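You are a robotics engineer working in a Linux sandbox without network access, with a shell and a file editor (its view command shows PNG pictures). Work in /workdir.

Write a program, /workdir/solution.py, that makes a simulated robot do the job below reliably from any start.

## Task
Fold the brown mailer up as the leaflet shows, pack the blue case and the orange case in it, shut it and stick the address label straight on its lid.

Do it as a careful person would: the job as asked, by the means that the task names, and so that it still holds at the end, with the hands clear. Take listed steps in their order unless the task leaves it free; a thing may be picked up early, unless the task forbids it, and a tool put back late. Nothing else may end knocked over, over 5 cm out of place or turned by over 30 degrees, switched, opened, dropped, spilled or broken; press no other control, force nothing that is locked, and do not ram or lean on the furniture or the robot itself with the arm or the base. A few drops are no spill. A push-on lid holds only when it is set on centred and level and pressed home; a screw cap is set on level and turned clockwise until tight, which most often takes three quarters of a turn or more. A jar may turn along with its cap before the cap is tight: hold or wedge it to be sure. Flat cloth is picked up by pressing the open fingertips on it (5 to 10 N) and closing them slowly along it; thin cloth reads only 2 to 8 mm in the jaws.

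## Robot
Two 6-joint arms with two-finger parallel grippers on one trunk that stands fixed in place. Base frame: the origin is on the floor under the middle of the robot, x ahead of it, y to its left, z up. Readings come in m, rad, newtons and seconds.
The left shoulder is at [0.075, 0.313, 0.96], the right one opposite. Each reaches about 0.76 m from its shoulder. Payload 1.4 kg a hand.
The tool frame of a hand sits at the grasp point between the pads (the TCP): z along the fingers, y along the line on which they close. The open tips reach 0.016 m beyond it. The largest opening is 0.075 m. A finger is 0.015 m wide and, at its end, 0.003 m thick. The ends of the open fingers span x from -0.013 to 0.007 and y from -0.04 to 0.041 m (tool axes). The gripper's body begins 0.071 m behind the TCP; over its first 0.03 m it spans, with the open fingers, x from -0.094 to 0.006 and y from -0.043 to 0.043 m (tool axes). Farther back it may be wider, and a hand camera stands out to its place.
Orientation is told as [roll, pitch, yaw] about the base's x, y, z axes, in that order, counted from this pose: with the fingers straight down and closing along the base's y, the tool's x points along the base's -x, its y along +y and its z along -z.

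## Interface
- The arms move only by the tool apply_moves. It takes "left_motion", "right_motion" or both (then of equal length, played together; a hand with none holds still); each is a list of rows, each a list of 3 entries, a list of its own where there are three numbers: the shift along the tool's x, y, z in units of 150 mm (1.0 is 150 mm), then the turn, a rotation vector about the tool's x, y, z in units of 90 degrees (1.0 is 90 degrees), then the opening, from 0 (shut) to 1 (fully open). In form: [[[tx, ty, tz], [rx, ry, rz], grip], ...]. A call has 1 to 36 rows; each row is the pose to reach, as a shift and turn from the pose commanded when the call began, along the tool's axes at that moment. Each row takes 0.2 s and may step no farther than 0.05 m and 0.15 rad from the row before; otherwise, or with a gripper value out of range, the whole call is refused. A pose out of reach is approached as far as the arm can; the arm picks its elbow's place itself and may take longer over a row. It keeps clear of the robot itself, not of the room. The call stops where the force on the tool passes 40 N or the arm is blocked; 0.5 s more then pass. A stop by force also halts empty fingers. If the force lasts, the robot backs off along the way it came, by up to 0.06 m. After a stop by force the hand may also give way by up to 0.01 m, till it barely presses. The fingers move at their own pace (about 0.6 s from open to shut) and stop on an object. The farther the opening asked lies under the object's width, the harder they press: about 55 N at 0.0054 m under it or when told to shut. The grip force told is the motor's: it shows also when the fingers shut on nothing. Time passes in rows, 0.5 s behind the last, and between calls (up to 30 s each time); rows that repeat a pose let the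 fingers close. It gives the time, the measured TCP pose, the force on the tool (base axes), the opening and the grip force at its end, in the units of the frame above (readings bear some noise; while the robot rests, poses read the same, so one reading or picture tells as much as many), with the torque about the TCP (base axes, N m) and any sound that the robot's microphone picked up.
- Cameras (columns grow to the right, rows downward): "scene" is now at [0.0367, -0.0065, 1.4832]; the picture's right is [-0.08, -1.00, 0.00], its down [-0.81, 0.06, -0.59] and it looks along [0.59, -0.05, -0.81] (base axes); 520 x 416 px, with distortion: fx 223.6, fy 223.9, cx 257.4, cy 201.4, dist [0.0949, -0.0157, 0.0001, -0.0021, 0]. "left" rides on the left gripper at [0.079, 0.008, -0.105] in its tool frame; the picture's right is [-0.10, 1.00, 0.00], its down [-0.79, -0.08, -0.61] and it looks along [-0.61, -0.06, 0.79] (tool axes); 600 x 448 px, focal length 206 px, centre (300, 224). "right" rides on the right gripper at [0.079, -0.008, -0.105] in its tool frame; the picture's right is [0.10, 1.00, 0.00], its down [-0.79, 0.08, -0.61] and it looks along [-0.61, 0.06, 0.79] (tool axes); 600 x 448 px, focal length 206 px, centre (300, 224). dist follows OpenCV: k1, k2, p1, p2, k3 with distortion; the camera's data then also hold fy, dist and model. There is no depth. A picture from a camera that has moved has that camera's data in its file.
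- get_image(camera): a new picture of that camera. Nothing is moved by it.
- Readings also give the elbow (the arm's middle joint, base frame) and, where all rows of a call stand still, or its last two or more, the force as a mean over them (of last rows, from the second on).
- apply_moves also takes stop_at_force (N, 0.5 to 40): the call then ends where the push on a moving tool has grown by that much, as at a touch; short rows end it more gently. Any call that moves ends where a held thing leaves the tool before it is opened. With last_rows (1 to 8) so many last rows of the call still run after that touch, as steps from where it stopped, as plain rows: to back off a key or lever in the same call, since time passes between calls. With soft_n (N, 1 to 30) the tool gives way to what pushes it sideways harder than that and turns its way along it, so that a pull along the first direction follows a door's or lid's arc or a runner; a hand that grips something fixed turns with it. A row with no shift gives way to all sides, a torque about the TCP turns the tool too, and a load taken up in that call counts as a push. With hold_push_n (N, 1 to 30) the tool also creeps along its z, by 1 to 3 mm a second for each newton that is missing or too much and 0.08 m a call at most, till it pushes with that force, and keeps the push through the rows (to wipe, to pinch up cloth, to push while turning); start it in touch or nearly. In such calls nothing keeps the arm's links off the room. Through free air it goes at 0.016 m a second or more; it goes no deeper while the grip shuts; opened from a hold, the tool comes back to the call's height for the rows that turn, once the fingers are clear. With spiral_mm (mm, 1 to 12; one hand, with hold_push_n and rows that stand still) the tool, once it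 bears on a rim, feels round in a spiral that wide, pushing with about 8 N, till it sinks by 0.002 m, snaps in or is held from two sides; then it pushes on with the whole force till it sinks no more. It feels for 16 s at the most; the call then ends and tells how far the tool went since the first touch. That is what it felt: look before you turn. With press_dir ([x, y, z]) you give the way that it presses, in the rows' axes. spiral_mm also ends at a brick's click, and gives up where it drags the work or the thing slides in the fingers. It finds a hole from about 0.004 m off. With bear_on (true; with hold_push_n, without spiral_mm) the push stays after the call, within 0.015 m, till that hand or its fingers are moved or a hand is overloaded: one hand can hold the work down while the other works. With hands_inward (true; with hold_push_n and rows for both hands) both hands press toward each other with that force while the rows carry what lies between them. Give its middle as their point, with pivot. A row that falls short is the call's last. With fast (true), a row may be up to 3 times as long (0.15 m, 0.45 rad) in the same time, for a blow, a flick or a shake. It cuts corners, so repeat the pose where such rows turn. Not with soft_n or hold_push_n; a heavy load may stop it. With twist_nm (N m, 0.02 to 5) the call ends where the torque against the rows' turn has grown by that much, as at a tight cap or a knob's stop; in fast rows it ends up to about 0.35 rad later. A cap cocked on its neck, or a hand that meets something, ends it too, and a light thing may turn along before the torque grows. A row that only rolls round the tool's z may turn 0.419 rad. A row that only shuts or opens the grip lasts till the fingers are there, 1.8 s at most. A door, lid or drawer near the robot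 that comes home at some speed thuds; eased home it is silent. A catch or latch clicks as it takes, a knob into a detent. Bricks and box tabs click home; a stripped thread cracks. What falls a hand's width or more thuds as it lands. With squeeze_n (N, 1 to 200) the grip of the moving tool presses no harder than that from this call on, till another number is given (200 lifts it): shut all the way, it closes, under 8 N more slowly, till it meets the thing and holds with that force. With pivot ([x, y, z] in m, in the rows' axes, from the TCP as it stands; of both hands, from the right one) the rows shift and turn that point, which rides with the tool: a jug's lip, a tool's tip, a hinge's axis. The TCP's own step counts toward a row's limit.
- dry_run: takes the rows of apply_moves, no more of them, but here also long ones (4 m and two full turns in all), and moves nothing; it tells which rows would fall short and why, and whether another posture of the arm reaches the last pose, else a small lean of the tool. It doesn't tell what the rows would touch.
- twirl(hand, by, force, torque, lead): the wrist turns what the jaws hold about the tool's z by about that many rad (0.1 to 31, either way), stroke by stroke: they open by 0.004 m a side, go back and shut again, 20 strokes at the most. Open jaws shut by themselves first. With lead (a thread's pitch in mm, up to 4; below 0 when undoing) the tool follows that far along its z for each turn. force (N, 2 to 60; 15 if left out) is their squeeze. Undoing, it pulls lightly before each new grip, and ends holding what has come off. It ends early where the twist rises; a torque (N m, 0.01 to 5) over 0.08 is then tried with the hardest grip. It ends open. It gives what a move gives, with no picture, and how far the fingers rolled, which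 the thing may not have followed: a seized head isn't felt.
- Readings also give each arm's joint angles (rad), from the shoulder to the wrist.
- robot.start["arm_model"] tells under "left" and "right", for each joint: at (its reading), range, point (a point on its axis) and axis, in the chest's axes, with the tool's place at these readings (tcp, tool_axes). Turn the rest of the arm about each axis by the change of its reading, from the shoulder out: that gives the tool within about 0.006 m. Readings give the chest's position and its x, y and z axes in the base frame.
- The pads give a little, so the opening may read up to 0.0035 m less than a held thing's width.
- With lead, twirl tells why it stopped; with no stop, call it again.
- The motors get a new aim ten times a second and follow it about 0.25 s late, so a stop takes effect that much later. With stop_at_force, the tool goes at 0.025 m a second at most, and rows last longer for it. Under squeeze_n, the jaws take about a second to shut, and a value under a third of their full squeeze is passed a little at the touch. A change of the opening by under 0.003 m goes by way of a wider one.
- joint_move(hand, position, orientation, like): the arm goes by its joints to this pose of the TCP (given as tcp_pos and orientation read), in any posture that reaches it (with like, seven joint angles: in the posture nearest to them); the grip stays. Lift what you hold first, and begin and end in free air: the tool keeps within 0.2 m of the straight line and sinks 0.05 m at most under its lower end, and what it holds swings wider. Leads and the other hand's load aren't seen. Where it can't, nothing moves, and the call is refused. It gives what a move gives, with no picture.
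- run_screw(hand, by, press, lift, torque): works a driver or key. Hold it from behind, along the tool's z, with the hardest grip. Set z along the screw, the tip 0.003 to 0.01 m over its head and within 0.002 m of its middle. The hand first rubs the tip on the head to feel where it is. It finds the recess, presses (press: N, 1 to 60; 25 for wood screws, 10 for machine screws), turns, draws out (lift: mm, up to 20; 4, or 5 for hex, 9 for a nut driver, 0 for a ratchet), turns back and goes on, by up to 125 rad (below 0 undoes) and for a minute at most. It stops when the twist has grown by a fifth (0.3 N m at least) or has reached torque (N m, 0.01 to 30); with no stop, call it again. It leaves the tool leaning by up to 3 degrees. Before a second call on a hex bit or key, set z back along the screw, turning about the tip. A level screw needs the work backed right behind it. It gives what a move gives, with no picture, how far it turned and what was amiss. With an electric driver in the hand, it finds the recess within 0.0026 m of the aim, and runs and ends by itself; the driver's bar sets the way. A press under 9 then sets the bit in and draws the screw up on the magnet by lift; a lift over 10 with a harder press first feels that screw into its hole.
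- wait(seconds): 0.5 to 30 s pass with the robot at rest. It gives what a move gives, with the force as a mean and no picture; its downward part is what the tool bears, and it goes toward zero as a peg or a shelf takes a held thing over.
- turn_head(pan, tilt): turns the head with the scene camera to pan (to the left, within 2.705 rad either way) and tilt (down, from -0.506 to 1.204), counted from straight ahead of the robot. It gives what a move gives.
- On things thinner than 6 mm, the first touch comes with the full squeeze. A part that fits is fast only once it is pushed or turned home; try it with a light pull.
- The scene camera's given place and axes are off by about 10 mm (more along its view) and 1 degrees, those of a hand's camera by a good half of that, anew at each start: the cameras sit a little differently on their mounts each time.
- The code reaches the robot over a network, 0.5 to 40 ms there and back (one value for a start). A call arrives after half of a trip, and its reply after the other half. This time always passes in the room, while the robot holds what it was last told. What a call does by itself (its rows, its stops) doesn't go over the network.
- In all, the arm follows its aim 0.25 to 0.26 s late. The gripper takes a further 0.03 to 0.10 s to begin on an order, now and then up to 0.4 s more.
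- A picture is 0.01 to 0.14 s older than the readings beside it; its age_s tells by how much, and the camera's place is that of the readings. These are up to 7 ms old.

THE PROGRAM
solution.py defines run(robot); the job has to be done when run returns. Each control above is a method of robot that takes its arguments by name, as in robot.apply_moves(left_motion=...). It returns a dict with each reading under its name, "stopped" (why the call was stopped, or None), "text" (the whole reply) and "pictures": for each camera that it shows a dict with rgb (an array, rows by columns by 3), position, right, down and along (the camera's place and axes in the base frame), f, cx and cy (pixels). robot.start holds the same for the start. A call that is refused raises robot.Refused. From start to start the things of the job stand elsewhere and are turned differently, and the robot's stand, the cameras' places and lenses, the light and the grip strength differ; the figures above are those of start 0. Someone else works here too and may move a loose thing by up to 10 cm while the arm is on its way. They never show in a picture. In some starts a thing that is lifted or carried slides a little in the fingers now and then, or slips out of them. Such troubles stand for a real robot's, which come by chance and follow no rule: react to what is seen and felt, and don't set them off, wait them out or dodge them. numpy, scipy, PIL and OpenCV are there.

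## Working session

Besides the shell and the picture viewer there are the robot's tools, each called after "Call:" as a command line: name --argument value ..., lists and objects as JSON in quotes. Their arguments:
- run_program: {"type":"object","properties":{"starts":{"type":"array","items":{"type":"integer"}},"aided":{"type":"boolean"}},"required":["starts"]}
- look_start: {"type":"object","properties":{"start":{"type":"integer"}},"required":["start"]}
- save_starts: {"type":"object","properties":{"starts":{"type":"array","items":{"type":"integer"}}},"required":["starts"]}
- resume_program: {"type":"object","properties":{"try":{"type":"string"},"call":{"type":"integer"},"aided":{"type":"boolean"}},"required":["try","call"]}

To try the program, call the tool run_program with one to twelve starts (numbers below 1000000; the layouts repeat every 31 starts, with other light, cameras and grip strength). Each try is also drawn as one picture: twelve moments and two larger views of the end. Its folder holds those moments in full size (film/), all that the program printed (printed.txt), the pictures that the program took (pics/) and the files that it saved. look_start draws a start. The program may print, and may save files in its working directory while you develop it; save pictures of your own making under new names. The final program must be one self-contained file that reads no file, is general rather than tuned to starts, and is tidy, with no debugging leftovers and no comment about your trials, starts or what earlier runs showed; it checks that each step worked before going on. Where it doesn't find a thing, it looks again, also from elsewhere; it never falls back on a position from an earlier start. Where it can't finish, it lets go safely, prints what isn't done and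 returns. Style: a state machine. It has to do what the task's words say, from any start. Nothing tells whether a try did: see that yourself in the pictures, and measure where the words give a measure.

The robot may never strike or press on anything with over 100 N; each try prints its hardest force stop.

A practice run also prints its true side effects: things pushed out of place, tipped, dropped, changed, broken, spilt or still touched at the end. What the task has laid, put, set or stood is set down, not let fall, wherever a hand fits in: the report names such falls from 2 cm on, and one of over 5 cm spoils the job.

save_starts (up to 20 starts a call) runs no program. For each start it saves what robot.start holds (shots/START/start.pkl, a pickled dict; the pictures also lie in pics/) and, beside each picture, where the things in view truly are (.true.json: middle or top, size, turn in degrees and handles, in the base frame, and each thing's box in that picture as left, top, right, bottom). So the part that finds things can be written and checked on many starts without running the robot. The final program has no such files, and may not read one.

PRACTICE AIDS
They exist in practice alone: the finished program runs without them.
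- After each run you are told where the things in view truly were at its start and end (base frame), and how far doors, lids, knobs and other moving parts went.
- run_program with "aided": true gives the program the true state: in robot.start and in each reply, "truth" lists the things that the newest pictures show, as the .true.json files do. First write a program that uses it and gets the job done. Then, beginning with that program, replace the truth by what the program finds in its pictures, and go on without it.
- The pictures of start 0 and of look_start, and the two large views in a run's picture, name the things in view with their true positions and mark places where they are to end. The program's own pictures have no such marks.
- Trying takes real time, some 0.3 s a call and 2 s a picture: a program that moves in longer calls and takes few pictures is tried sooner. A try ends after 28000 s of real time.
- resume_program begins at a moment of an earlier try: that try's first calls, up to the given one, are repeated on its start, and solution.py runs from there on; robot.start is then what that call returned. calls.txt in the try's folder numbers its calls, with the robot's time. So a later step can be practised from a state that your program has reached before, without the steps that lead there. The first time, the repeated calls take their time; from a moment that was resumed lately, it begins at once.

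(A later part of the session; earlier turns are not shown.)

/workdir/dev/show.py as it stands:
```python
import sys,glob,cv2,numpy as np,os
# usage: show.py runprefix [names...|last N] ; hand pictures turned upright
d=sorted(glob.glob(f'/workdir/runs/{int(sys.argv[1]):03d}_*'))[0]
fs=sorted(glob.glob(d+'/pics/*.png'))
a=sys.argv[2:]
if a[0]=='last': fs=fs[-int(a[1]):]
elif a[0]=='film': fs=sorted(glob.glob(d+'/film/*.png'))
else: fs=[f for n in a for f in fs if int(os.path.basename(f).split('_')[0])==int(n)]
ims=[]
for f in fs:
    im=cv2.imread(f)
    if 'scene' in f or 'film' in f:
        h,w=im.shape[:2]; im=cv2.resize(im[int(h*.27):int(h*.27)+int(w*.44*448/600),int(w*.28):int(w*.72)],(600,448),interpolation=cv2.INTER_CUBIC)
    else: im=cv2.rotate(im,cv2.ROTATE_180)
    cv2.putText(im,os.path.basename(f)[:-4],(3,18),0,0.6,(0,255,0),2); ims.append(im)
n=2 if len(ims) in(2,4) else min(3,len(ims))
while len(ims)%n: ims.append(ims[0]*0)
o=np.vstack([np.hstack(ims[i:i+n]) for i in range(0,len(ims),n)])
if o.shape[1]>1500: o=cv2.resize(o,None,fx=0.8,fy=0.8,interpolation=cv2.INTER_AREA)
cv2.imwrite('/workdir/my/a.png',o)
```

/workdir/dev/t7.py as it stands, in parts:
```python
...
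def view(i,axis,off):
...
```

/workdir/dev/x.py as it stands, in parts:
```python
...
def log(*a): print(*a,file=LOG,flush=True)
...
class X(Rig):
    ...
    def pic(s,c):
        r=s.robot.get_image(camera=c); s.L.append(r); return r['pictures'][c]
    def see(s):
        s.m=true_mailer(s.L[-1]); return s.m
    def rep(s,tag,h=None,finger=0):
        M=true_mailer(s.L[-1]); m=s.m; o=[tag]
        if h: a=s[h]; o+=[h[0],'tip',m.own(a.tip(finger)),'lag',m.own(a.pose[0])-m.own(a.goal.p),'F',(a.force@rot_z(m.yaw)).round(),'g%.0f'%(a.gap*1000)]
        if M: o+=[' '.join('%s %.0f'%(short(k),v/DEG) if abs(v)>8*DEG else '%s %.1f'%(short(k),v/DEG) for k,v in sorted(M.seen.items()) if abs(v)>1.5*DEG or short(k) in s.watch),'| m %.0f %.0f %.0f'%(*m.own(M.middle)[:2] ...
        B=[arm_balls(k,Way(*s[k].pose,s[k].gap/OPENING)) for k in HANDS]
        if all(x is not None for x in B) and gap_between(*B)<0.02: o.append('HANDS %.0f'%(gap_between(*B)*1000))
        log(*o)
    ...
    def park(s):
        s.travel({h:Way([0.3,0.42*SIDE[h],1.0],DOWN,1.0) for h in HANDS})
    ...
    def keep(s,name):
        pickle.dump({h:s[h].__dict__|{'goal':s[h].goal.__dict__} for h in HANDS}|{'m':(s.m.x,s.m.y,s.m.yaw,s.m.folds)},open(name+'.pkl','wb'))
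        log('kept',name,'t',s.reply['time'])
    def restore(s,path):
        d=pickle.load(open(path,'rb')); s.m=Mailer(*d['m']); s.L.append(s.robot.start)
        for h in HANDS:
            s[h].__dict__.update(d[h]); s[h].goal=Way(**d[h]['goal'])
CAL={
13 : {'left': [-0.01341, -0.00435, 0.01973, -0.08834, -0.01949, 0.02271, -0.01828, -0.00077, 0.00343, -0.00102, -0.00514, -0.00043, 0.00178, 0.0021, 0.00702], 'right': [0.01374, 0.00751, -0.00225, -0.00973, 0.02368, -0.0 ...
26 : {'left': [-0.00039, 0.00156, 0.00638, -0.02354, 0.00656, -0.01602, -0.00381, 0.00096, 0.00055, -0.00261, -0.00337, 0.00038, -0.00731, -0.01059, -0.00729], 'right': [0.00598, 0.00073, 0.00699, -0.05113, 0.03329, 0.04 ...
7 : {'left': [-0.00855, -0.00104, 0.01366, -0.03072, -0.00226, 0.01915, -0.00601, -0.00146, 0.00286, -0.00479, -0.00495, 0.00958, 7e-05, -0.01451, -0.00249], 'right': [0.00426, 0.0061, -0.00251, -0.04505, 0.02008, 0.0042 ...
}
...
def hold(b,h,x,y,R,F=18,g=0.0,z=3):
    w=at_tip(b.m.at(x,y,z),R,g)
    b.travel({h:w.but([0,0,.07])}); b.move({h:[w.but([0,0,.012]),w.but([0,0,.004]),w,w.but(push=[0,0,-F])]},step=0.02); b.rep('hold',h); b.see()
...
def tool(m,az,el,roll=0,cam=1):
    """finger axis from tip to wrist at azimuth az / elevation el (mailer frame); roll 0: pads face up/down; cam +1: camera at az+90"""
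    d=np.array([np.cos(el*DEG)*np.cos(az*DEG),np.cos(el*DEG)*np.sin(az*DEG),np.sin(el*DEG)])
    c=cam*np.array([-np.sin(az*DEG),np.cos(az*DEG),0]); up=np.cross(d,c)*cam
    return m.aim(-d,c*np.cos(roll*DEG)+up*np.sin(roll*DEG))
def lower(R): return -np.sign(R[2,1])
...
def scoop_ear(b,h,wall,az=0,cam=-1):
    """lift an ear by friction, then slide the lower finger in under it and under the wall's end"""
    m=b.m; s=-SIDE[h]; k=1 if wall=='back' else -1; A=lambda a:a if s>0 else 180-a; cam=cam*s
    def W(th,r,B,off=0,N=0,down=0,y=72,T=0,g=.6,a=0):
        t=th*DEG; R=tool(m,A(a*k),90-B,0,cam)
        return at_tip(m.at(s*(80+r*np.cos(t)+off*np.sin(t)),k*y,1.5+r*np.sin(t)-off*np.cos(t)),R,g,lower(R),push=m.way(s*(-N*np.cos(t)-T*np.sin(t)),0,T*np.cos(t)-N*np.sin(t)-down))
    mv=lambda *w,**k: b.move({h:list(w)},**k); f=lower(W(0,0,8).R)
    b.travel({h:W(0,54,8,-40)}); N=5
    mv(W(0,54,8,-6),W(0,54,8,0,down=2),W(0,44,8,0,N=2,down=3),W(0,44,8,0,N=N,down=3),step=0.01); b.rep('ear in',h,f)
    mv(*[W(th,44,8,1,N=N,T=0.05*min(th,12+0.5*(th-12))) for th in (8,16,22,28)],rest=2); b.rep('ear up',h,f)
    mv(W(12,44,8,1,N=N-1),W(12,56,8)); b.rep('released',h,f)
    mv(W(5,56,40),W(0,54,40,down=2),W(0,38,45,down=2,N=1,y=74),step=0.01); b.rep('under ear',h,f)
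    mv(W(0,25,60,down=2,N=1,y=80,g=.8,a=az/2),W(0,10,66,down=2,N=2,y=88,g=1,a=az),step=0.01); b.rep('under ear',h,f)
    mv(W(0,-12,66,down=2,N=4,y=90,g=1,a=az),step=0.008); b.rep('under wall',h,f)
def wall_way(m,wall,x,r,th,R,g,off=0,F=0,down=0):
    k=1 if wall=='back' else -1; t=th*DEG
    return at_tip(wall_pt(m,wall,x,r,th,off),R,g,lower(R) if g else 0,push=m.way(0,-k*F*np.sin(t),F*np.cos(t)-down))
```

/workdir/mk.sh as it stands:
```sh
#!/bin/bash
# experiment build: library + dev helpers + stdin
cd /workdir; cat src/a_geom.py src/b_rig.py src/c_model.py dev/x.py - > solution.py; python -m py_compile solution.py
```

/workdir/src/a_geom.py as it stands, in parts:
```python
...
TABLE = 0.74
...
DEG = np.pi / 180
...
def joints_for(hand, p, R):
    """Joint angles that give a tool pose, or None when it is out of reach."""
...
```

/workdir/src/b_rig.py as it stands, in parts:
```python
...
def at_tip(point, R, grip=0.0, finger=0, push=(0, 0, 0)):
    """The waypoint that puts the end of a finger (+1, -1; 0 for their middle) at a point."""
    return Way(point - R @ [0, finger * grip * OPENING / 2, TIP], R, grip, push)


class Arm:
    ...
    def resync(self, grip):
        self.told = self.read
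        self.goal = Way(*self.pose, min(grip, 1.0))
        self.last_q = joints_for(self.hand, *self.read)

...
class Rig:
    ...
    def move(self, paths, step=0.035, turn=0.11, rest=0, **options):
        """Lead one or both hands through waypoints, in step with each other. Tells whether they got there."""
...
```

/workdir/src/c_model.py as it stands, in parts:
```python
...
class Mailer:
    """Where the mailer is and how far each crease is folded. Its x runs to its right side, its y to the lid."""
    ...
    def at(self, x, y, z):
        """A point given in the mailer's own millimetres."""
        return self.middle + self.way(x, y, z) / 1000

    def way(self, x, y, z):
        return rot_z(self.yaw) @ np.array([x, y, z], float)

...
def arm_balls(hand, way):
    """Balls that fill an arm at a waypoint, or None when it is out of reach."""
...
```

View /workdir/runs/029_start13/film.png

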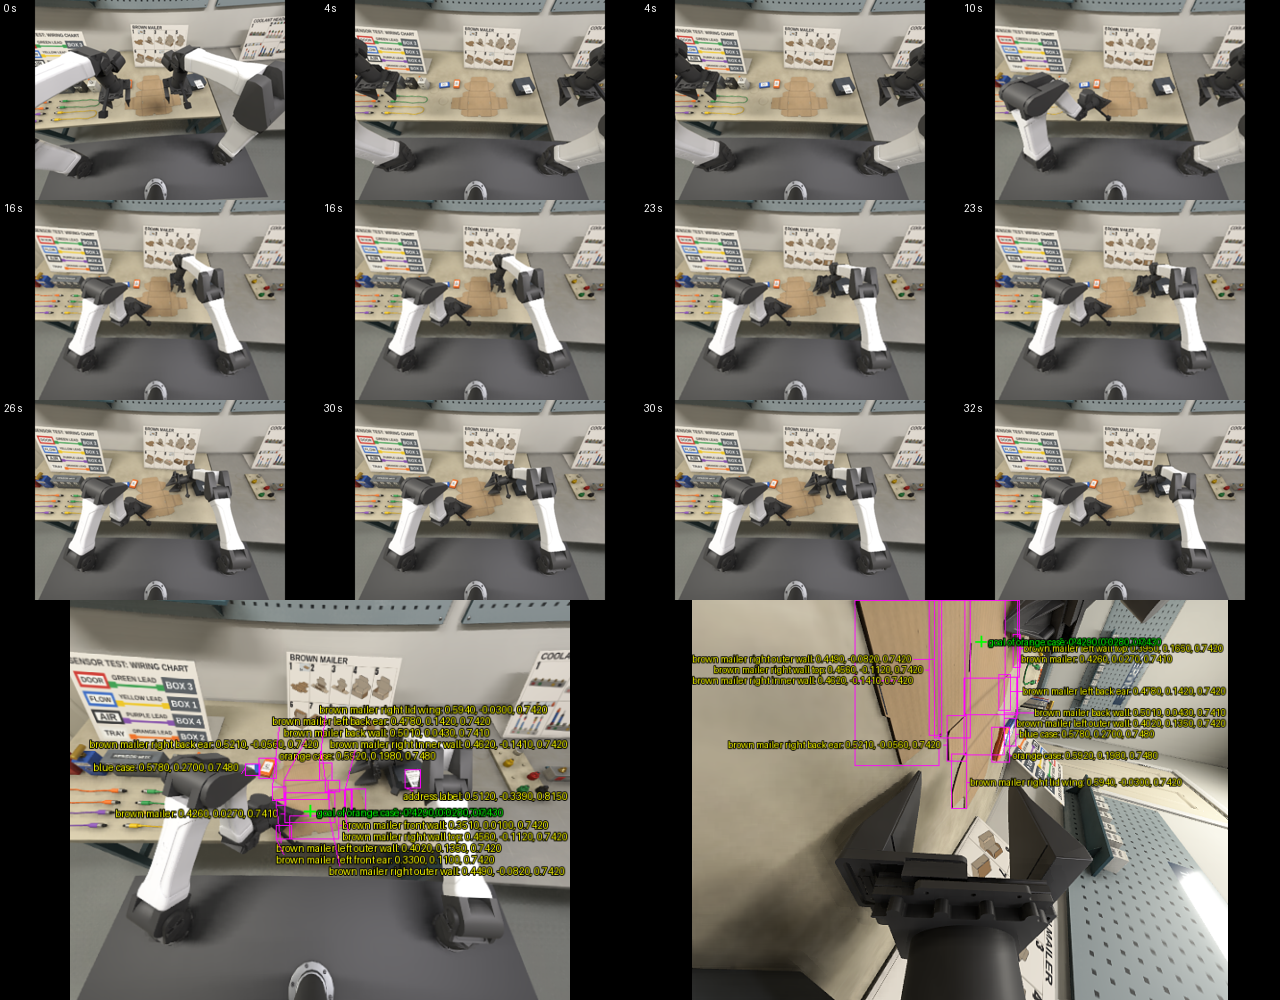

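```bash
cd /workdir; head -8 runs/029_start13/calls.txt | cut -c1-250; cat dev/lay.py | head -30; python dev/lay.py | cut -c1-170
```

```text
1 2.8 s apply_moves
2 3.8 s turn_head
3 3.8 s get_image
4 9.6 s apply_moves
5 12.8 s apply_moves
6 16.1 s apply_moves
7 18.1 s apply_moves
8 19.8 s apply_moves
import json,glob,numpy as np,collections
names=collections.Counter(); L={}
for s in range(31):
    d={}
    for f in glob.glob(f'shots/{s}/pics/*.true.json'):
        for t in json.load(open(f))['things']: d[t['name']]=t
    L[s]=d; names.update(d.keys())
if __name__=='__main__':
    print([(k,v) for k,v in names.items() if 'mailer ' not in k])
    for s,d in L.items():
        print(s,' | '.join('%s %.2f %.2f %4.0f'%(k.split()[0][:2]+k.split()[-1][:2],*d[k]['centre'][:2],d[k].get('yaw',0)) if k in d else '-'*20 for k in('brown mailer','address label','blue case','orange case','yellow plug','yellow lead')))
[('brown mailer', 31), ('blue case', 31), ('orange case', 31), ('address label', 31), ('yellow lead', 3), ('yellow plug', 2), ('label feeder', 3), ('fittings board', 1), 
0 brma 0.47 0.05 -126 | adla 0.54 -0.26 -116 | blca 0.49 0.32  154 | orca 0.67 0.28 -102 | yepl 0.39 0.64    5 | yele 0.41 0.51    0
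1 brma 0.38 0.05 -121 | adla 0.48 -0.22 -105 | blca 0.61 0.29 -146 | orca 0.44 0.38  -43 | -------------------- | --------------------
2 brma 0.38 0.06 -106 | adla 0.51 -0.32  -77 | blca 0.43 0.28   76 | orca 0.24 0.16 -120 | -------------------- | --------------------
3 brma 0.42 -0.07  -56 | adla 0.55 -0.39  -61 | blca 0.37 0.20  -42 | orca 0.57 0.16  106 | -------------------- | --------------------
4 brma 0.35 0.10 -111 | adla 0.41 -0.26  -56 | blca 0.31 0.35  -69 | orca 0.54 0.28  -74 | -------------------- | --------------------
5 brma 0.49 -0.02  100 | adla 0.50 -0.32  -70 | blca 0.44 0.27 -165 | orca 0.35 0.27    4 | -------------------- | --------------------
6 brma 0.39 0.13 -153 | adla 0.48 -0.25  -62 | blca 0.53 0.32   -1 | orca 0.42 0.33  -82 | -------------------- | --------------------
7 brma 0.36 0.06 -103 | adla 0.46 -0.25  -99 | blca 0.52 0.39  136 | orca 0.36 0.34 -129 | -------------------- | --------------------
8 brma 0.37 0.11 -141 | adla 0.35 -0.26  -53 | blca 0.39 0.34  -32 | orca 0.56 0.27  -86 | -------------------- | --------------------
9 brma 0.46 0.10  145 | adla 0.43 -0.24  -66 | blca 0.37 0.36  110 | orca 0.61 0.36  -58 | -------------------- | --------------------
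10 brma 0.41 0.02  121 | adla 0.36 -0.25  -71 | blca 0.26 0.35    8 | orca 0.49 0.35   94 | -------------------- | --------------------
11 brma 0.41 0.06   37 | adla 0.45 -0.24  -93 | blca 0.46 0.37 -168 | orca 0.65 0.27   16 | -------------------- | --------------------
12 brma 0.38 0.00 -118 | adla 0.48 -0.28  -79 | blca 0.31 0.28  117 | orca 0.43 0.33   79 | -------------------- | --------------------
13 brma 0.43 -0.01  -88 | adla 0.51 -0.34  -79 | blca 0.58 0.27   11 | orca 0.59 0.17   90 | -------------------- | --------------------
14 brma 0.49 0.06  151 | adla 0.49 -0.35  -90 | blca 0.64 0.26 -171 | orca 0.49 0.30   31 | -------------------- | --------------------
15 brma 0.45 0.03  -75 | adla 0.56 -0.22 -101 | blca 0.42 0.30   51 | orca 0.53 0.36  132 | -------------------- | yele 0.41 0.56    0
16 brma 0.50 -0.01   27 | adla 0.68 -0.23  -57 | blca 0.43 0.29   93 | orca 0.69 0.32  -52 | -------------------- | --------------------
17 brma 0.53 -0.13   13 | adla 0.41 -0.36  -78 | blca 0.36 0.14  -65 | orca 0.41 0.30 -175 | -------------------- | --------------------
18 brma 0.47 0.08 -121 | adla 0.62 -0.19  -80 | blca 0.45 0.36   55 | orca 0.56 0.39  101 | -------------------- | --------------------
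19 brma 0.34 0.00 -102 | adla 0.56 -0.37  -75 | blca 0.60 0.04 -116 | orca 0.45 0.26 -117 | -------------------- | --------------------
20 brma 0.43 0.04 -112 | adla 0.48 -0.23 -100 | blca 0.37 0.34   12 | orca 0.30 0.25  -85 | -------------------- | --------------------
21 brma 0.30 0.06  -84 | adla 0.52 -0.28  -85 | blca 0.37 0.29  -24 | orca 0.52 0.37  -72 | -------------------- | --------------------
22 brma 0.44 -0.04  -15 | adla 0.49 -0.36  -90 | blca 0.38 0.30 -168 | orca 0.63 0.23 -180 | -------------------- | --------------------
23 brma 0.43 -0.00 -152 | adla 0.34 -0.31  -87 | blca 0.27 0.22  119 | orca 0.38 0.30  -47 | -------------------- | --------------------
24 brma 0.35 0.09  -76 | adla 0.50 -0.16 -118 | blca 0.53 0.29 -140 | orca 0.50 0.43   89 | -------------------- | --------------------
25 brma 0.37 0.09 -112 | adla 0.35 -0.17 -100 | blca 0.39 0.40 -147 | orca 0.49 0.33  147 | -------------------- | --------------------
26 brma 0.34 0.02  -70 | adla 0.51 -0.29  -75 | blca 0.59 0.28  173 | orca 0.46 0.29  161 | yepl 0.34 0.64    1 | yele 0.31 0.51    0
27 brma 0.51 0.06   54 | adla 0.55 -0.18  -93 | blca 0.61 0.39  -84 | orca 0.42 0.34  -35 | -------------------- | --------------------
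28 brma 0.41 0.01   -9 | adla 0.36 -0.26  -66 | blca 0.45 0.34   56 | orca 0.28 0.29 -108 | -------------------- | --------------------
29 brma 0.49 0.12   65 | adla 0.50 -0.23  -59 | blca 0.61 0.38   27 | orca 0.41 0.38  143 | -------------------- | --------------------
30 brma 0.50 -0.01  149 | adla 0.56 -0.34  -59 | blca 0.40 0.28  -58 | orca 0.61 0.14   39 | -------------------- | --------------------
```

```bash
cd /workdir; cat > /tmp/s.py <<'E'
exec(open('/workdir/dev/view.py').read())
m=Mailer(0.431,-0.007,-88*DEG)
R=tool(m,0,24,0,-1); w=wall_way(m,'back',140,42,25,R,1,6)
B=arm_balls('right',w); print(joints_for('right',w.p,w.R)/DEG)
print((B[-11:]-[0,0,TABLE,0])*1000)
E
python /tmp/s.py; ls runs/029_start13/film; python - <<'E'
import cv2,glob,numpy as np
fs=sorted(glob.glob('/workdir/runs/029_start13/film/*.png')); im=cv2.imread(fs[11]); print(im.shape)
h,w=im.shape[:2]; cv2.imwrite('/workdir/my/a.png',cv2.resize(im[int(h*.25):int(h*.7),int(w*.4):int(w*.95)],None,fx=3,fy=3,interpolation=cv2.INTER_CUBIC))
E
```

```text
[ 0.7 78.8 42.5 61.5 24.  -3.1]
[[ 615.7 -292.9  118.9   33. ]
 [ 640.6 -292.6  117.6   33. ]
 [ 612.5 -292.9  156.1   36. ]
 [ 579.4 -293.4  194.8   42. ]
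 [ 545.  -293.8  205.7   44.1]
 [ 510.7 -294.2  216.6   46.3]
 [ 476.4 -294.7  227.5   48.4]
 [ 442.  -295.1  238.4   50.6]
 [ 407.7 -295.6  249.3   52.7]
 [ 373.3 -296.   260.2   54.9]
 [ 339.  -296.4  271.1   57. ]]
00_0s.png
01_4s.png
02_4s.png
03_10s.png
04_16s.png
05_16s.png
06_23s.png
07_23s.png
08_26s.png
09_30s.png
10_30s.png
11_32s.png
(400, 640, 3)
```

View /workdir/my/a.png

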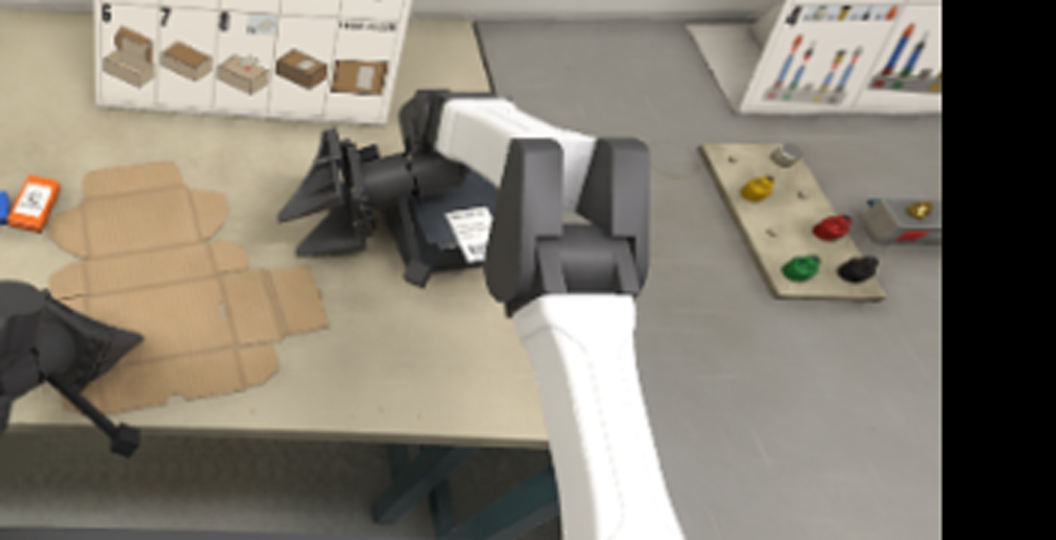

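```bash
cd /workdir; python - <<'E'
exec(open('dev/lay.py').read().split("if __name__")[0])
for s,d in L.items():
    if 'label feeder' in d: print(s,d['label feeder'],d['address label'])
import cv2
ims=[]
for s in (24,25,27,15,1,20):
    im=cv2.imread(f'shots/{s}/pics/000_scene.png'); ims.append(cv2.resize(im[100:300,90:430],None,fx=1.5,fy=1.5,interpolation=cv2.INTER_CUBIC))
cv2.imwrite('my/a.png',np.vstack([np.hstack(ims[:3]),np.hstack(ims[3:])]))
E
```

```text
15 {'name': 'label feeder', 'centre': [0.612, -0.232, 0.777], 'size': [0.12, 0.118, 0.075], 'yaw': -101.0, 'tilt': 0, 'foot_top_z': [0.74, 0.815], 'box': [56, 253, 152, 310]} {'name': 'address label', 'centre': [0.565, -0.222, 0.815], 'size': [0.05, 0.07, 0.0], 'yaw': -101.0, 'tilt': 0, 'foot_top_z': [0.815, 0.816], 'box': [63, 272, 106, 293]}
17 {'name': 'label feeder', 'centre': [0.461, -0.349, 0.777], 'size': [0.12, 0.118, 0.075], 'yaw': -78.0, 'tilt': 0, 'foot_top_z': [0.74, 0.815], 'box': [0, 236, 109, 323]} {'name': 'address label', 'centre': [0.414, -0.359, 0.815], 'size': [0.05, 0.07, 0.0], 'yaw': -78.0, 'tilt': 0, 'foot_top_z': [0.815, 0.816], 'box': [0, 280, 21, 298]}
25 {'name': 'label feeder', 'centre': [0.394, -0.178, 0.777], 'size': [0.12, 0.118, 0.075], 'yaw': -100.0, 'tilt': 0, 'foot_top_z': [0.74, 0.815], 'box': [0, 168, 98, 243]} {'name': 'address label', 'centre': [0.347, -0.169, 0.815], 'size': [0.05, 0.07, 0.0], 'yaw': -100.0, 'tilt': 0, 'foot_top_z': [0.815, 0.816], 'box': [0, 191, 19, 211]}
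```

View /workdir/my/a.png

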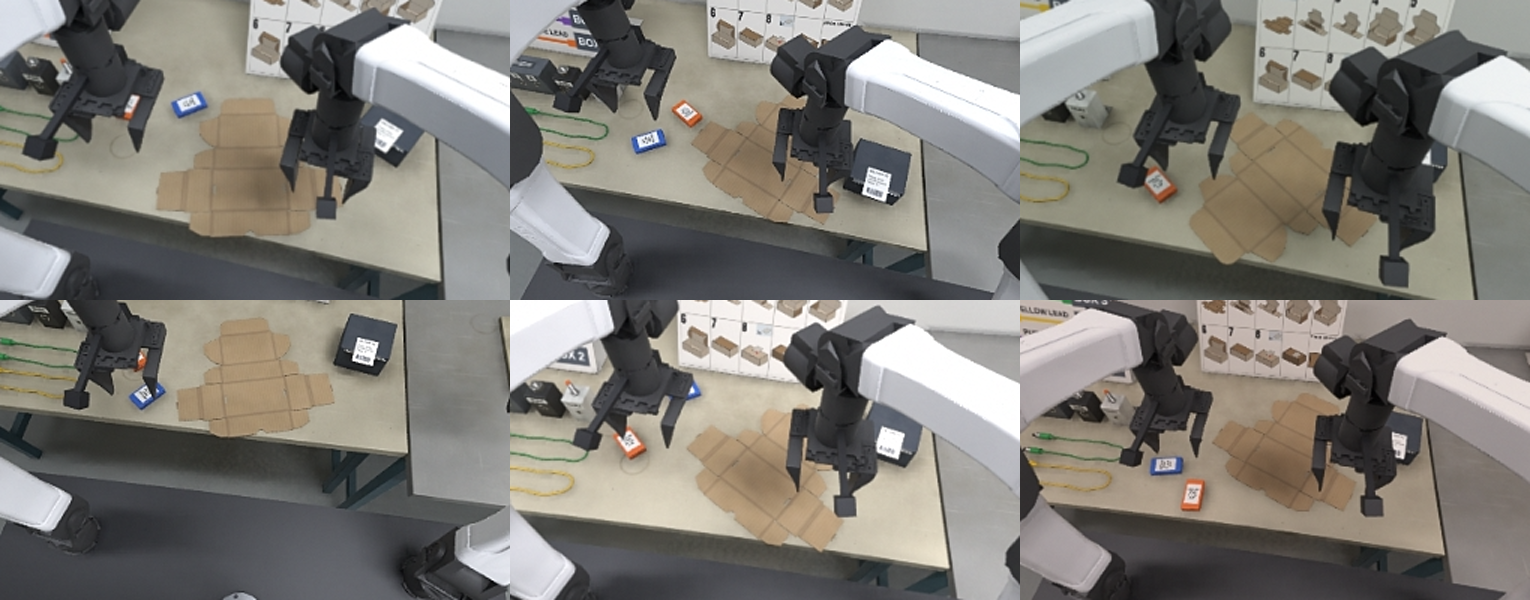

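```bash
cd /workdir; python - <<'E'
s=open('dev/x.py').read()
s=s.replace("W(0,25,60,down=2,N=1,y=80,g=.8,a=az/2),W(0,10,66,down=2,N=2,y=88,g=1,a=az)","W(0,25,52,down=2,N=1,y=80,g=.6,a=az/2),W(0,10,56,down=2,N=2,y=88,g=.6,a=az)").replace("W(0,-12,66,down=2,N=4,y=90,g=1,a=az)","W(0,-12,56,down=2,N=5,y=90,g=.6,a=az)")
open('dev/x.py','w').write(s)
E
./mk.sh <<'E'
def run(robot):
    b=X(robot,CAL[13]); b.park(); robot.turn_head(pan=0,tilt=1.0); b.pic('scene'); m=b.see()
    hold(b,'right',15,-15,tool(m,290,52,0,1),18); m=b.m; b.watch=('lbe','back','lid'); h='left'; b.keep('held')
    scoop_ear(b,h,'back'); R=b[h].goal.R; f=lower(R); b.pic('scene'); b.keep('under')
    for th in (15,30,45,60,70):
        b.move({h:wall_way(m,'back',-68,42,th,R,.6,6.5*np.sin(th*DEG)+3,F=1+th*0.045)},step=0.01); b.rep('arc %d'%th,h,f)
    b.pic('scene')
    b.move({h:[wall_way(m,'back',-68,42,50,R,.6,8),wall_way(m,'back',-68,42,25,R,.6,6),wall_way(m,'back',-140,42,25,R,.6,6)]},step=0.015); b.rep('out',h,f); b.keep('A')
E
```

```text
(no output)
```

Call:
run_program --starts '[13]' --aided true

```text
start 13: the program ran to its end; ended at 30 s after 20 calls; force stops 0; side effects: pin mailer is still touched; picture: runs/030_start13/film.png
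truly, at the start (base frame, m): brown mailer middle [0.431, -0.007, 0.741], turned -88.0 degrees; blue case middle [0.578, 0.268, 0.748], turned 11.0 degrees; brown mailer inside top [0.435, -0.006, 0.743], turned -88.0 degrees; orange case middle [0.593, 0.175, 0.748], turned 90.0 degrees; address label middle [0.512, -0.339, 0.815], turned -79.0 degrees; brown mailer right front ear middle [0.359, -0.11, 0.741], turned to -0.0 degrees (shut 90.0, open 0.0); brown mailer right outer wall middle [0.434, -0.118, 0.741], turned to -0.0 degrees (shut 90.0, open 0.0); brown mailer front wall middle [0.354, -0.009, 0.741], turned to 0.0 degrees (shut 90.0, open 0.0); brown mailer right wall top middle [0.435, -0.148, 0.741], turned to -0.0 degrees (shut 90.0, open 0.0); brown mailer left front ear middle [0.352, 0.092, 0.741], turned to -0.0 degrees (shut 90.0, open 0.0); brown mailer right inner wall middle [0.436, -0.178, 0.741], turned to -0.0 degrees (shut 90.0, open 0.0); brown mailer left inner wall middle [0.426, 0.165, 0.741], turned to -0.0 degrees (shut 90.0, open 0.0); brown mailer left wall top middle [0.427, 0.135, 0.741], turned to -0.0 degrees (shut 90.0, open 0.0); brown mailer left outer wall middle [0.428, 0.104, 0.741], turned to -0.0 degrees (shut 90.0, open 0.0); brown mailer right back ear middle [0.51, -0.106, 0.741], turned to 0.0 degrees (shut 90.0, open 0.0); brown mailer back wall middle [0.508, -0.004, 0.741], turned to -0.0 degrees (shut 90.0, open 0.0)
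truly, at the end (base frame, m): brown mailer middle [0.438, -0.022, 0.741], turned -103.0 degrees; blue case middle [0.578, 0.268, 0.748], turned 11.0 degrees; brown mailer inside top [0.441, -0.023, 0.743], turned -103.0 degrees; orange case middle [0.602, 0.168, 0.748], turned 92.0 degrees; address label middle [0.512, -0.339, 0.815], turned -79.0 degrees; brown mailer left inner wall middle [0.475, 0.146, 0.742], turned to 0.6 degrees (shut 90.0, open 0.0); brown mailer front wall middle [0.363, -0.005, 0.742], turned to 0.4 degrees (shut 90.0, open 0.0); brown mailer left wall top middle [0.469, 0.116, 0.742], turned to 0.4 degrees (shut 90.0, open 0.0); brown mailer left outer wall middle [0.462, 0.086, 0.742], turned to 0.1 degrees (shut 90.0, open 0.0); brown mailer left back ear middle [0.533, 0.06, 0.746], turned to 11.5 degrees (shut 90.0, open 0.0); brown mailer right outer wall middle [0.413, -0.13, 0.742], turned to 0.9 degrees (shut 90.0, open 0.0); brown mailer right front ear middle [0.342, -0.104, 0.742], turned to 0.1 degrees (shut 90.0, open 0.0); brown mailer back wall middle [0.513, -0.039, 0.742], turned to 0.1 degrees (shut 90.0, open 0.0); brown mailer right wall top middle [0.406, -0.161, 0.742], turned to -0.0 degrees (shut 90.0, open 0.0); brown mailer right back ear middle [0.489, -0.138, 0.742], turned to 0.1 degrees (shut 90.0, open 0.0); brown mailer left front ear middle [0.386, 0.093, 0.742], turned to 0.1 degrees (shut 90.0, open 0.0)
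truly, parts that move: brown mailer right front ear turns from 90 (shut) to 0 (open) degrees: -0 at the start, -0 to 0.1 on the way, 0.1 at the end; brown mailer right outer wall turns from 90 (shut) to 0 (open) degrees: -0 at the start, -0 to 1 on the way, 0.9 at the end; brown mailer front wall turns from 90 (shut) to 0 (open) degrees: 0 at the start, 0 to 0.4 on the way, 0.4 at the end; brown mailer right wall top turns from 90 (shut) to 0 (open) degrees: -0 at the start, -0 to -0 on the way, -0 at the end; brown mailer left front ear turns from 90 (shut) to 0 (open) degrees: -0 at the start, -0 to 0.1 on the way, 0.1 at the end; brown mailer right inner wall turns from 90 (shut) to 0 (open) degrees: -0 at the start, -0 to -0 on the way, -0 at the end; brown mailer left inner wall turns from 90 (shut) to 0 (open) degrees: -0 at the start, -0 to 0.7 on the way, 0.6 at the end; brown mailer left wall top turns from 90 (shut) to 0 (open) degrees: -0 at the start, -0.3 to 0.4 on the way, 0.4 at the end
```

```bash
cd /workdir; ./l
```

```text
hold r tip [ 16.6 -20.7  -0.1] lag [ 1.5 -5.5 -2.9] F [ 1. -0. 19.] g0  | m -1 1 0 
kept held t 10.2
ear in l tip [-116.5   73.1    0.2] lag [ 7.5  1.  -0.8] F [-6. -1.  5.] g46 back 0.0 lbe -0.0 | m 1 -0 -1 
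ear up l tip [-90.7  70.4  17.4] lag [27.3 -1.9 -2.6] F [0. 2. 0.] g45 back -0.0 lbe 3.4 lid 0.0 | m 1 -0 -1 
released l tip [-132.8   76.2   19.7] lag [1.8 3.8 6.8] F [-1. -2.  0.] g45 back 0.0 lbe 3.2 | m 1 -0 -1 
under ear l tip [-133.9   65.2   14.7] lag [-15.3  -7.5  13.1] F [-7. -3.  7.] g45 back 0.0 lbe 3.2 | m 1 -0 -1 
under ear l tip [-104.6   84.9    0.6] lag [-13.5  -2.2  -0.8] F [-5. -4.  3.] g45 back 0.1 lbe 2.9 | m 7 3 -7 
under wall l tip [-83.7 100.9   1.1] lag [-15.   10.2  -0.3] F [-8. -2.  5.] g45 back 0.1 lbe 2.6 | m 16 5 -15 
kept under t 23.2
arc 15 l tip [-84.  102.    9.5] lag [-15.4   9.9   3.1] F [-4.  1.  0.] g45 back 0.0 lbe 13 | m 16 5 -15 
arc 30 l tip [-80.1 100.1  20.4] lag [-11.9   9.8   4.8] F [-4. -1.  1.] g46 back 0.0 lbe 28 | m 16 5 -15 
arc 45 l tip [-62.1  80.9  33.9] lag [ 5.6 -4.3  9.2] F [ 1.  2. -0.] g45 back 0.1 lbe 13 | m 16 5 -15 
arc 60 l tip [-61.1  64.1  38.9] lag [  6.1 -13.3   6.1] F [ 0.  1. -1.] g45 back 0.1 lbe 13 | m 16 5 -15 
arc 70 l tip [-60.8  53.5  42.1] lag [  6.5 -18.    4.8] F [1. 1. 1.] g45 back 0.1 lbe 13 | m 16 5 -15 
out l tip [-140.    90.4   10.9] lag [ 0.2 -0.2 -1.3] F [ 0. -4.  1.] g45 back 0.1 lbe 12 | m 16 5 -15 
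kept A t 29.6
```

```bash
cd /workdir; cat runs/030_start13/calls.txt | tr '\n' ';'; python - <<'E'
import cv2,glob,numpy as np
fs=sorted(glob.glob('/workdir/runs/030_start13/film/*.png')); print([f[-10:] for f in fs]); ims=[]
for f in fs[4:8]:
    im=cv2.imread(f); h,w=im.shape[:2]; ims.append(cv2.resize(im[int(h*.2):int(h*.7),int(w*.2):int(w*.75)],None,fx=2,fy=2,interpolation=cv2.INTER_CUBIC))
cv2.imwrite('/workdir/my/a.png',np.vstack([np.hstack(ims[:2]),np.hstack(ims[2:])]))
E
```

```text
1 2.7 s apply_moves;2 3.8 s turn_head;3 3.8 s get_image;4 7.7 s apply_moves;5 10.2 s apply_moves;6 13.7 s apply_moves;7 15.8 s apply_moves;8 17.5 s apply_moves;9 18.4 s apply_moves;10 20.7 s apply_moves;11 22.1 s apply_moves;12 23.2 s apply_moves;13 23.2 s get_image;14 24.2 s apply_moves;15 24.9 s apply_moves;16 25.6 s apply_moves;17 26.6 s apply_moves;18 27.3 s apply_moves;19 27.3 s get_image;20 29.6 s apply_moves;['/00_0s.png', '/01_4s.png', '/02_4s.png', '03_10s.png', '04_16s.png', '05_16s.png', '06_22s.png', '07_22s.png', '08_23s.png', '09_27s.png', '10_27s.png', '11_30s.png']
```

View /workdir/my/a.png

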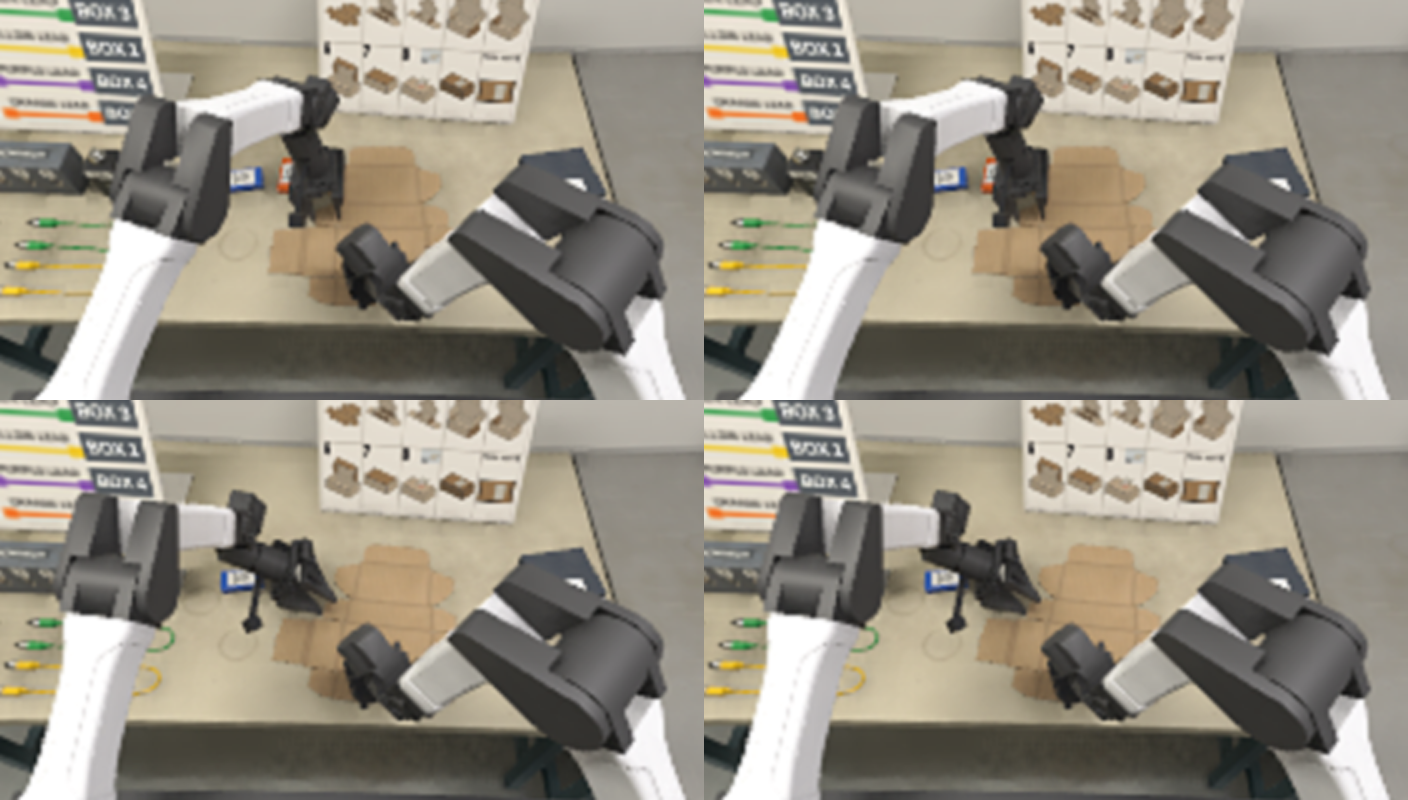

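```bash
cd /workdir; ./mk.sh <<'E'
def run(robot):
    b=X(robot); b.restore('/workdir/runs/030_start13/held.pkl'); b.watch=('lbe','back','lid'); h='left'
    rep=b.rep
    def rep2(*a):
        rep(*a); log('      q',np.array(b.reply['left_joint angles'])/DEG,'goal q',joints_for('left',*b['left'].told)/DEG); b.pic('left')
    b.rep=rep2
    scoop_ear(b,h,'back')
E
```

```text
(no output)
```

Call:
resume_program --try "runs/030_start13" --call 5 --aided true

```text
start 13: the program ran to its end; ended at 24 s after 13 calls; force stops 0; side effects: pin mailer is still touched; pin mailer left back ear is still touched; picture: runs/031_start13/film.png
truly, at the start (base frame, m): brown mailer middle [0.431, -0.007, 0.741], turned -88.0 degrees; blue case middle [0.578, 0.268, 0.748], turned 11.0 degrees; brown mailer inside top [0.435, -0.006, 0.743], turned -88.0 degrees; orange case middle [0.593, 0.175, 0.748], turned 90.0 degrees; address label middle [0.512, -0.339, 0.815], turned -79.0 degrees; brown mailer right front ear middle [0.359, -0.11, 0.741], turned to -0.0 degrees (shut 90.0, open 0.0); brown mailer right outer wall middle [0.434, -0.118, 0.741], turned to -0.0 degrees (shut 90.0, open 0.0); brown mailer front wall middle [0.354, -0.009, 0.741], turned to 0.0 degrees (shut 90.0, open 0.0); brown mailer right wall top middle [0.435, -0.148, 0.741], turned to -0.0 degrees (shut 90.0, open 0.0); brown mailer left front ear middle [0.352, 0.092, 0.741], turned to -0.0 degrees (shut 90.0, open 0.0); brown mailer right inner wall middle [0.436, -0.178, 0.741], turned to -0.0 degrees (shut 90.0, open 0.0); brown mailer left inner wall middle [0.426, 0.165, 0.741], turned to -0.0 degrees (shut 90.0, open 0.0); brown mailer left wall top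 middle [0.427, 0.135, 0.741], turned to -0.0 degrees (shut 90.0, open 0.0); brown mailer left outer wall middle [0.428, 0.104, 0.741], turned to -0.0 degrees (shut 90.0, open 0.0); brown mailer right back ear middle [0.51, -0.106, 0.741], turned to 0.0 degrees (shut 90.0, open 0.0); brown mailer back wall middle [0.508, -0.004, 0.741], turned to -0.0 degrees (shut 90.0, open 0.0)
truly, at the end (base frame, m): brown mailer middle [0.432, -0.007, 0.741], turned -89.0 degrees; blue case middle [0.578, 0.268, 0.748], turned 11.0 degrees; brown mailer inside top [0.436, -0.007, 0.743], turned -89.0 degrees; orange case middle [0.597, 0.166, 0.748], turned 91.0 degrees; address label middle [0.512, -0.339, 0.815], turned -79.0 degrees; brown mailer left back ear middle [0.506, 0.091, 0.754], turned to 34.2 degrees (shut 90.0, open 0.0); brown mailer front wall middle [0.356, -0.008, 0.742], turned to 0.3 degrees (shut 90.0, open 0.0); brown mailer left lid wing middle [0.584, 0.087, 0.745], turned to 0.0 degrees (shut 90.0, open 0.0); brown mailer back wall middle [0.51, -0.006, 0.742], turned to 1.7 degrees (shut 90.0, open 0.0); brown mailer left outer wall middle [0.431, 0.104, 0.742], turned to 0.0 degrees (shut 90.0, open 0.0); brown mailer right outer wall middle [0.434, -0.118, 0.742], turned to 0.3 degrees (shut 90.0, open 0.0); brown mailer right front ear middle [0.358, -0.11, 0.742], turned to 0.0 degrees (shut 90.0, open 0.0); brown mailer lid middle [0.585, -0.005, 0.745], turned to -0.1 degrees (shut 90.0, open 0.0); brown mailer left wall top middle [0.431, 0.135, 0.742], turned to 0.0 degrees (shut 90.0, open 0.0); brown mailer right wall top middle [0.434, -0.149, 0.742], turned to -0.0 degrees (shut 90.0, open 0.0); brown mailer left inner wall middle [0.43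, 0.165, 0.742], turned to -0.0 degrees (shut 90.0, open 0.0)
truly, parts that move: brown mailer right front ear turns from 90 (shut) to 0 (open) degrees: -0 at the start, -0 to -0 on the way, 0 at the end; brown mailer right outer wall turns from 90 (shut) to 0 (open) degrees: -0 at the start, -0 to 0.3 on the way, 0.3 at the end; brown mailer front wall turns from 90 (shut) to 0 (open) degrees: 0 at the start, 0 to 0.3 on the way, 0.3 at the end; brown mailer right wall top turns from 90 (shut) to 0 (open) degrees: -0 at the start, -0 to -0 on the way, -0 at the end; brown mailer left front ear turns from 90 (shut) to 0 (open) degrees: -0 at the start, -0 to -0 on the way, 0 at the end; brown mailer right inner wall turns from 90 (shut) to 0 (open) degrees: -0 at the start, -0 to -0 on the way, -0 at the end; brown mailer left inner wall turns from 90 (shut) to 0 (open) degrees: -0 at the start, -0 to -0 on the way, -0 at the end; brown mailer left wall top turns from 90 (shut) to 0 (open) degrees: -0 at the start, -0 to -0 on the way, 0 at the end
```

```bash
cd /workdir; ./l; python dev/show.py 31 last 6
```

```text
ear in l tip [-118.2   70.8   -0.7] lag [ 5.8 -1.  -1.9] F [-4.  2.  3.] g46 back 0.0 lbe -0.0 | m 0 0 0 
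      q [20.3 77.5  0.  31.1 72.6 82.8 20.4] goal q [21.7 77.6 32.1 69.3 79.3 21.4]
ear up l tip [-110.3   73.9   14.5] lag [ 8.7  1.6 -6.4] F [ 1.  4. -1.] g45 back 0.0 lbe 4.9 | m 0 0 0 
      q [20.9 77.5  0.  27.4 75.2 82.8 21. ] goal q [22.1 77.6 26.8 74.7 79.6 21.9]
released l tip [-134.5   74.8   16.2] lag [0.2 2.5 3.1] F [-2. -3. -1.] g45 back 0.0 lbe 4.0 | m 0 0 0 
      q [18.8 73.4  0.  35.3 72.  83.6 18.7] goal q [18.6 73.3 35.8 72.3 83.9 18.7]
under ear l tip [-125.    64.4   -0.1] lag [-6.4 -8.7 -1.7] F [-3. -2.  4.] g45 back 0.0 lbe 4.0 | m 0 0 0 
      q [ 8.4 66.6  0.  62.2 47.5 47.9 12.7] goal q [ 9.3 68.6 60.7 46.1 47.6 12.8]
under ear l tip [-91.3  87.1   0.1] lag [-0.8 -0.9 -1.3] F [-4. -3.  4.] g45 back 0.0 lbe 24 lid 0.0 | m 1 -0 -1 
      q [ 8.9 73.   0.  55.  42.1 37.2 15.9] goal q [ 9.6 74.3 54.7 41.2 36.9 16.3]
under wall l tip [-74.3  89.7   0.9] lag [-6.1  0.1 -0.5] F [-7. -2.  2.] g45 back 1.7 lbe 34 lid -0.1 | m 1 -0 -1 
      q [10.4 73.9  0.  53.6 40.  37.2 20. ] goal q [12.9 75.  53.  38.2 36.1 20.6]
```

View /workdir/my/a.png

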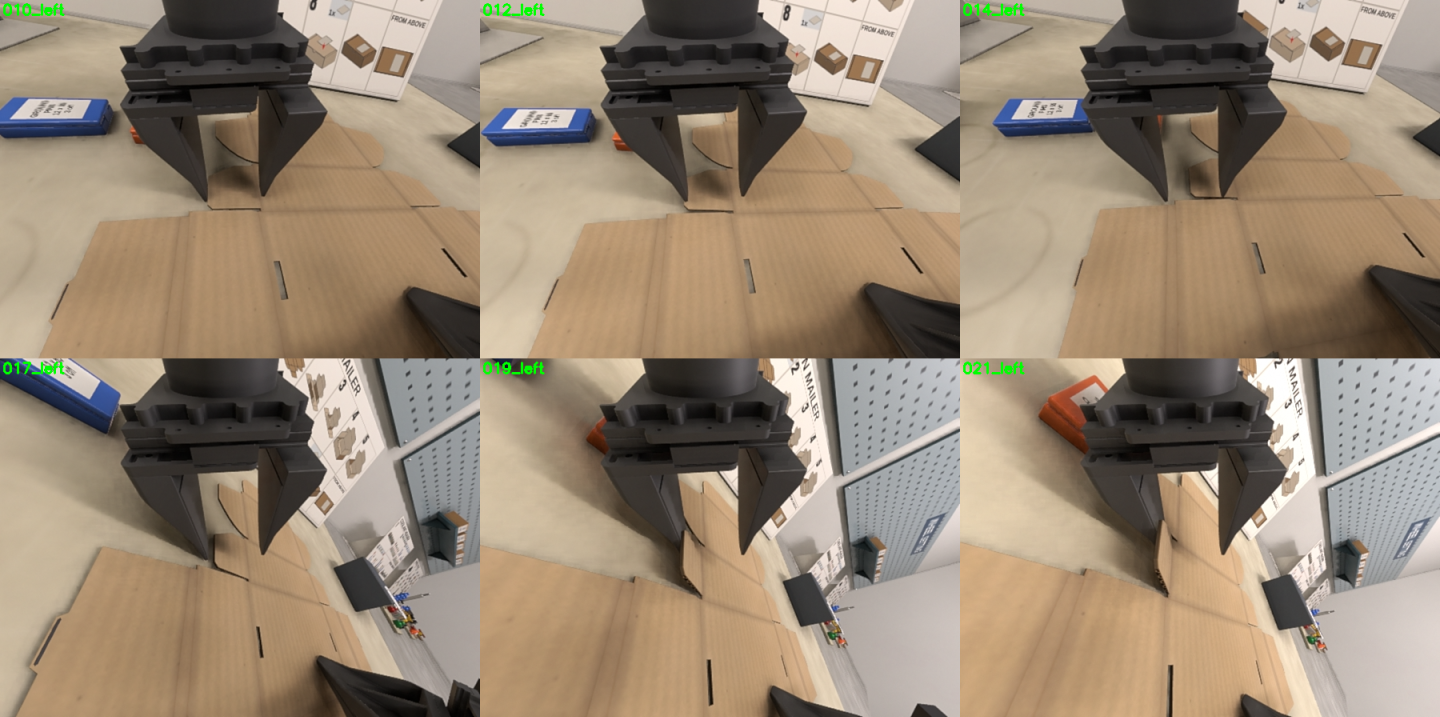

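```bash
cd /workdir; ./mk.sh <<'E'
def run(robot):
    b=X(robot); b.restore('/workdir/runs/030_start13/held.pkl'); b.watch=('lbe','back','lid'); h='left'; m=b.m
    R=tool(m,180,34,0,1); f=lower(R); b[h].resync(.6); b.rep('start',h,f)
    w=at_tip(m.at(-66,90,1.5),R,.6,f,push=m.way(6,0,0)); b.move({h:w},step=0.005); b.rep('no down',h,f)
    for th,x,N in ((8,-62,5),(15,-60,3),(30,-60,1),(45,-60,0),(60,-60,0),(72,-60,0)):
        w=wall_way(m,'back',x,42,th,R,.6,6.5*np.sin(th*DEG)+3,F=1+th*0.045); w.push=w.push+m.way(N,0,0)
        b.move({h:w},step=0.01); b.rep('arc %d'%th,h,f)
        if th in (15,45,72): b.pic('left')
    b.pic('scene'); b.keep('up')
    b.move({h:[wall_way(m,'back',-60,42,50,R,.6,8),wall_way(m,'back',-60,42,28,R,.6,6),wall_way(m,'back',-135,42,28,R,.6,6)]},step=0.015); b.rep('out',h,f); b.keep('A')
E
```

```text
(no output)
```

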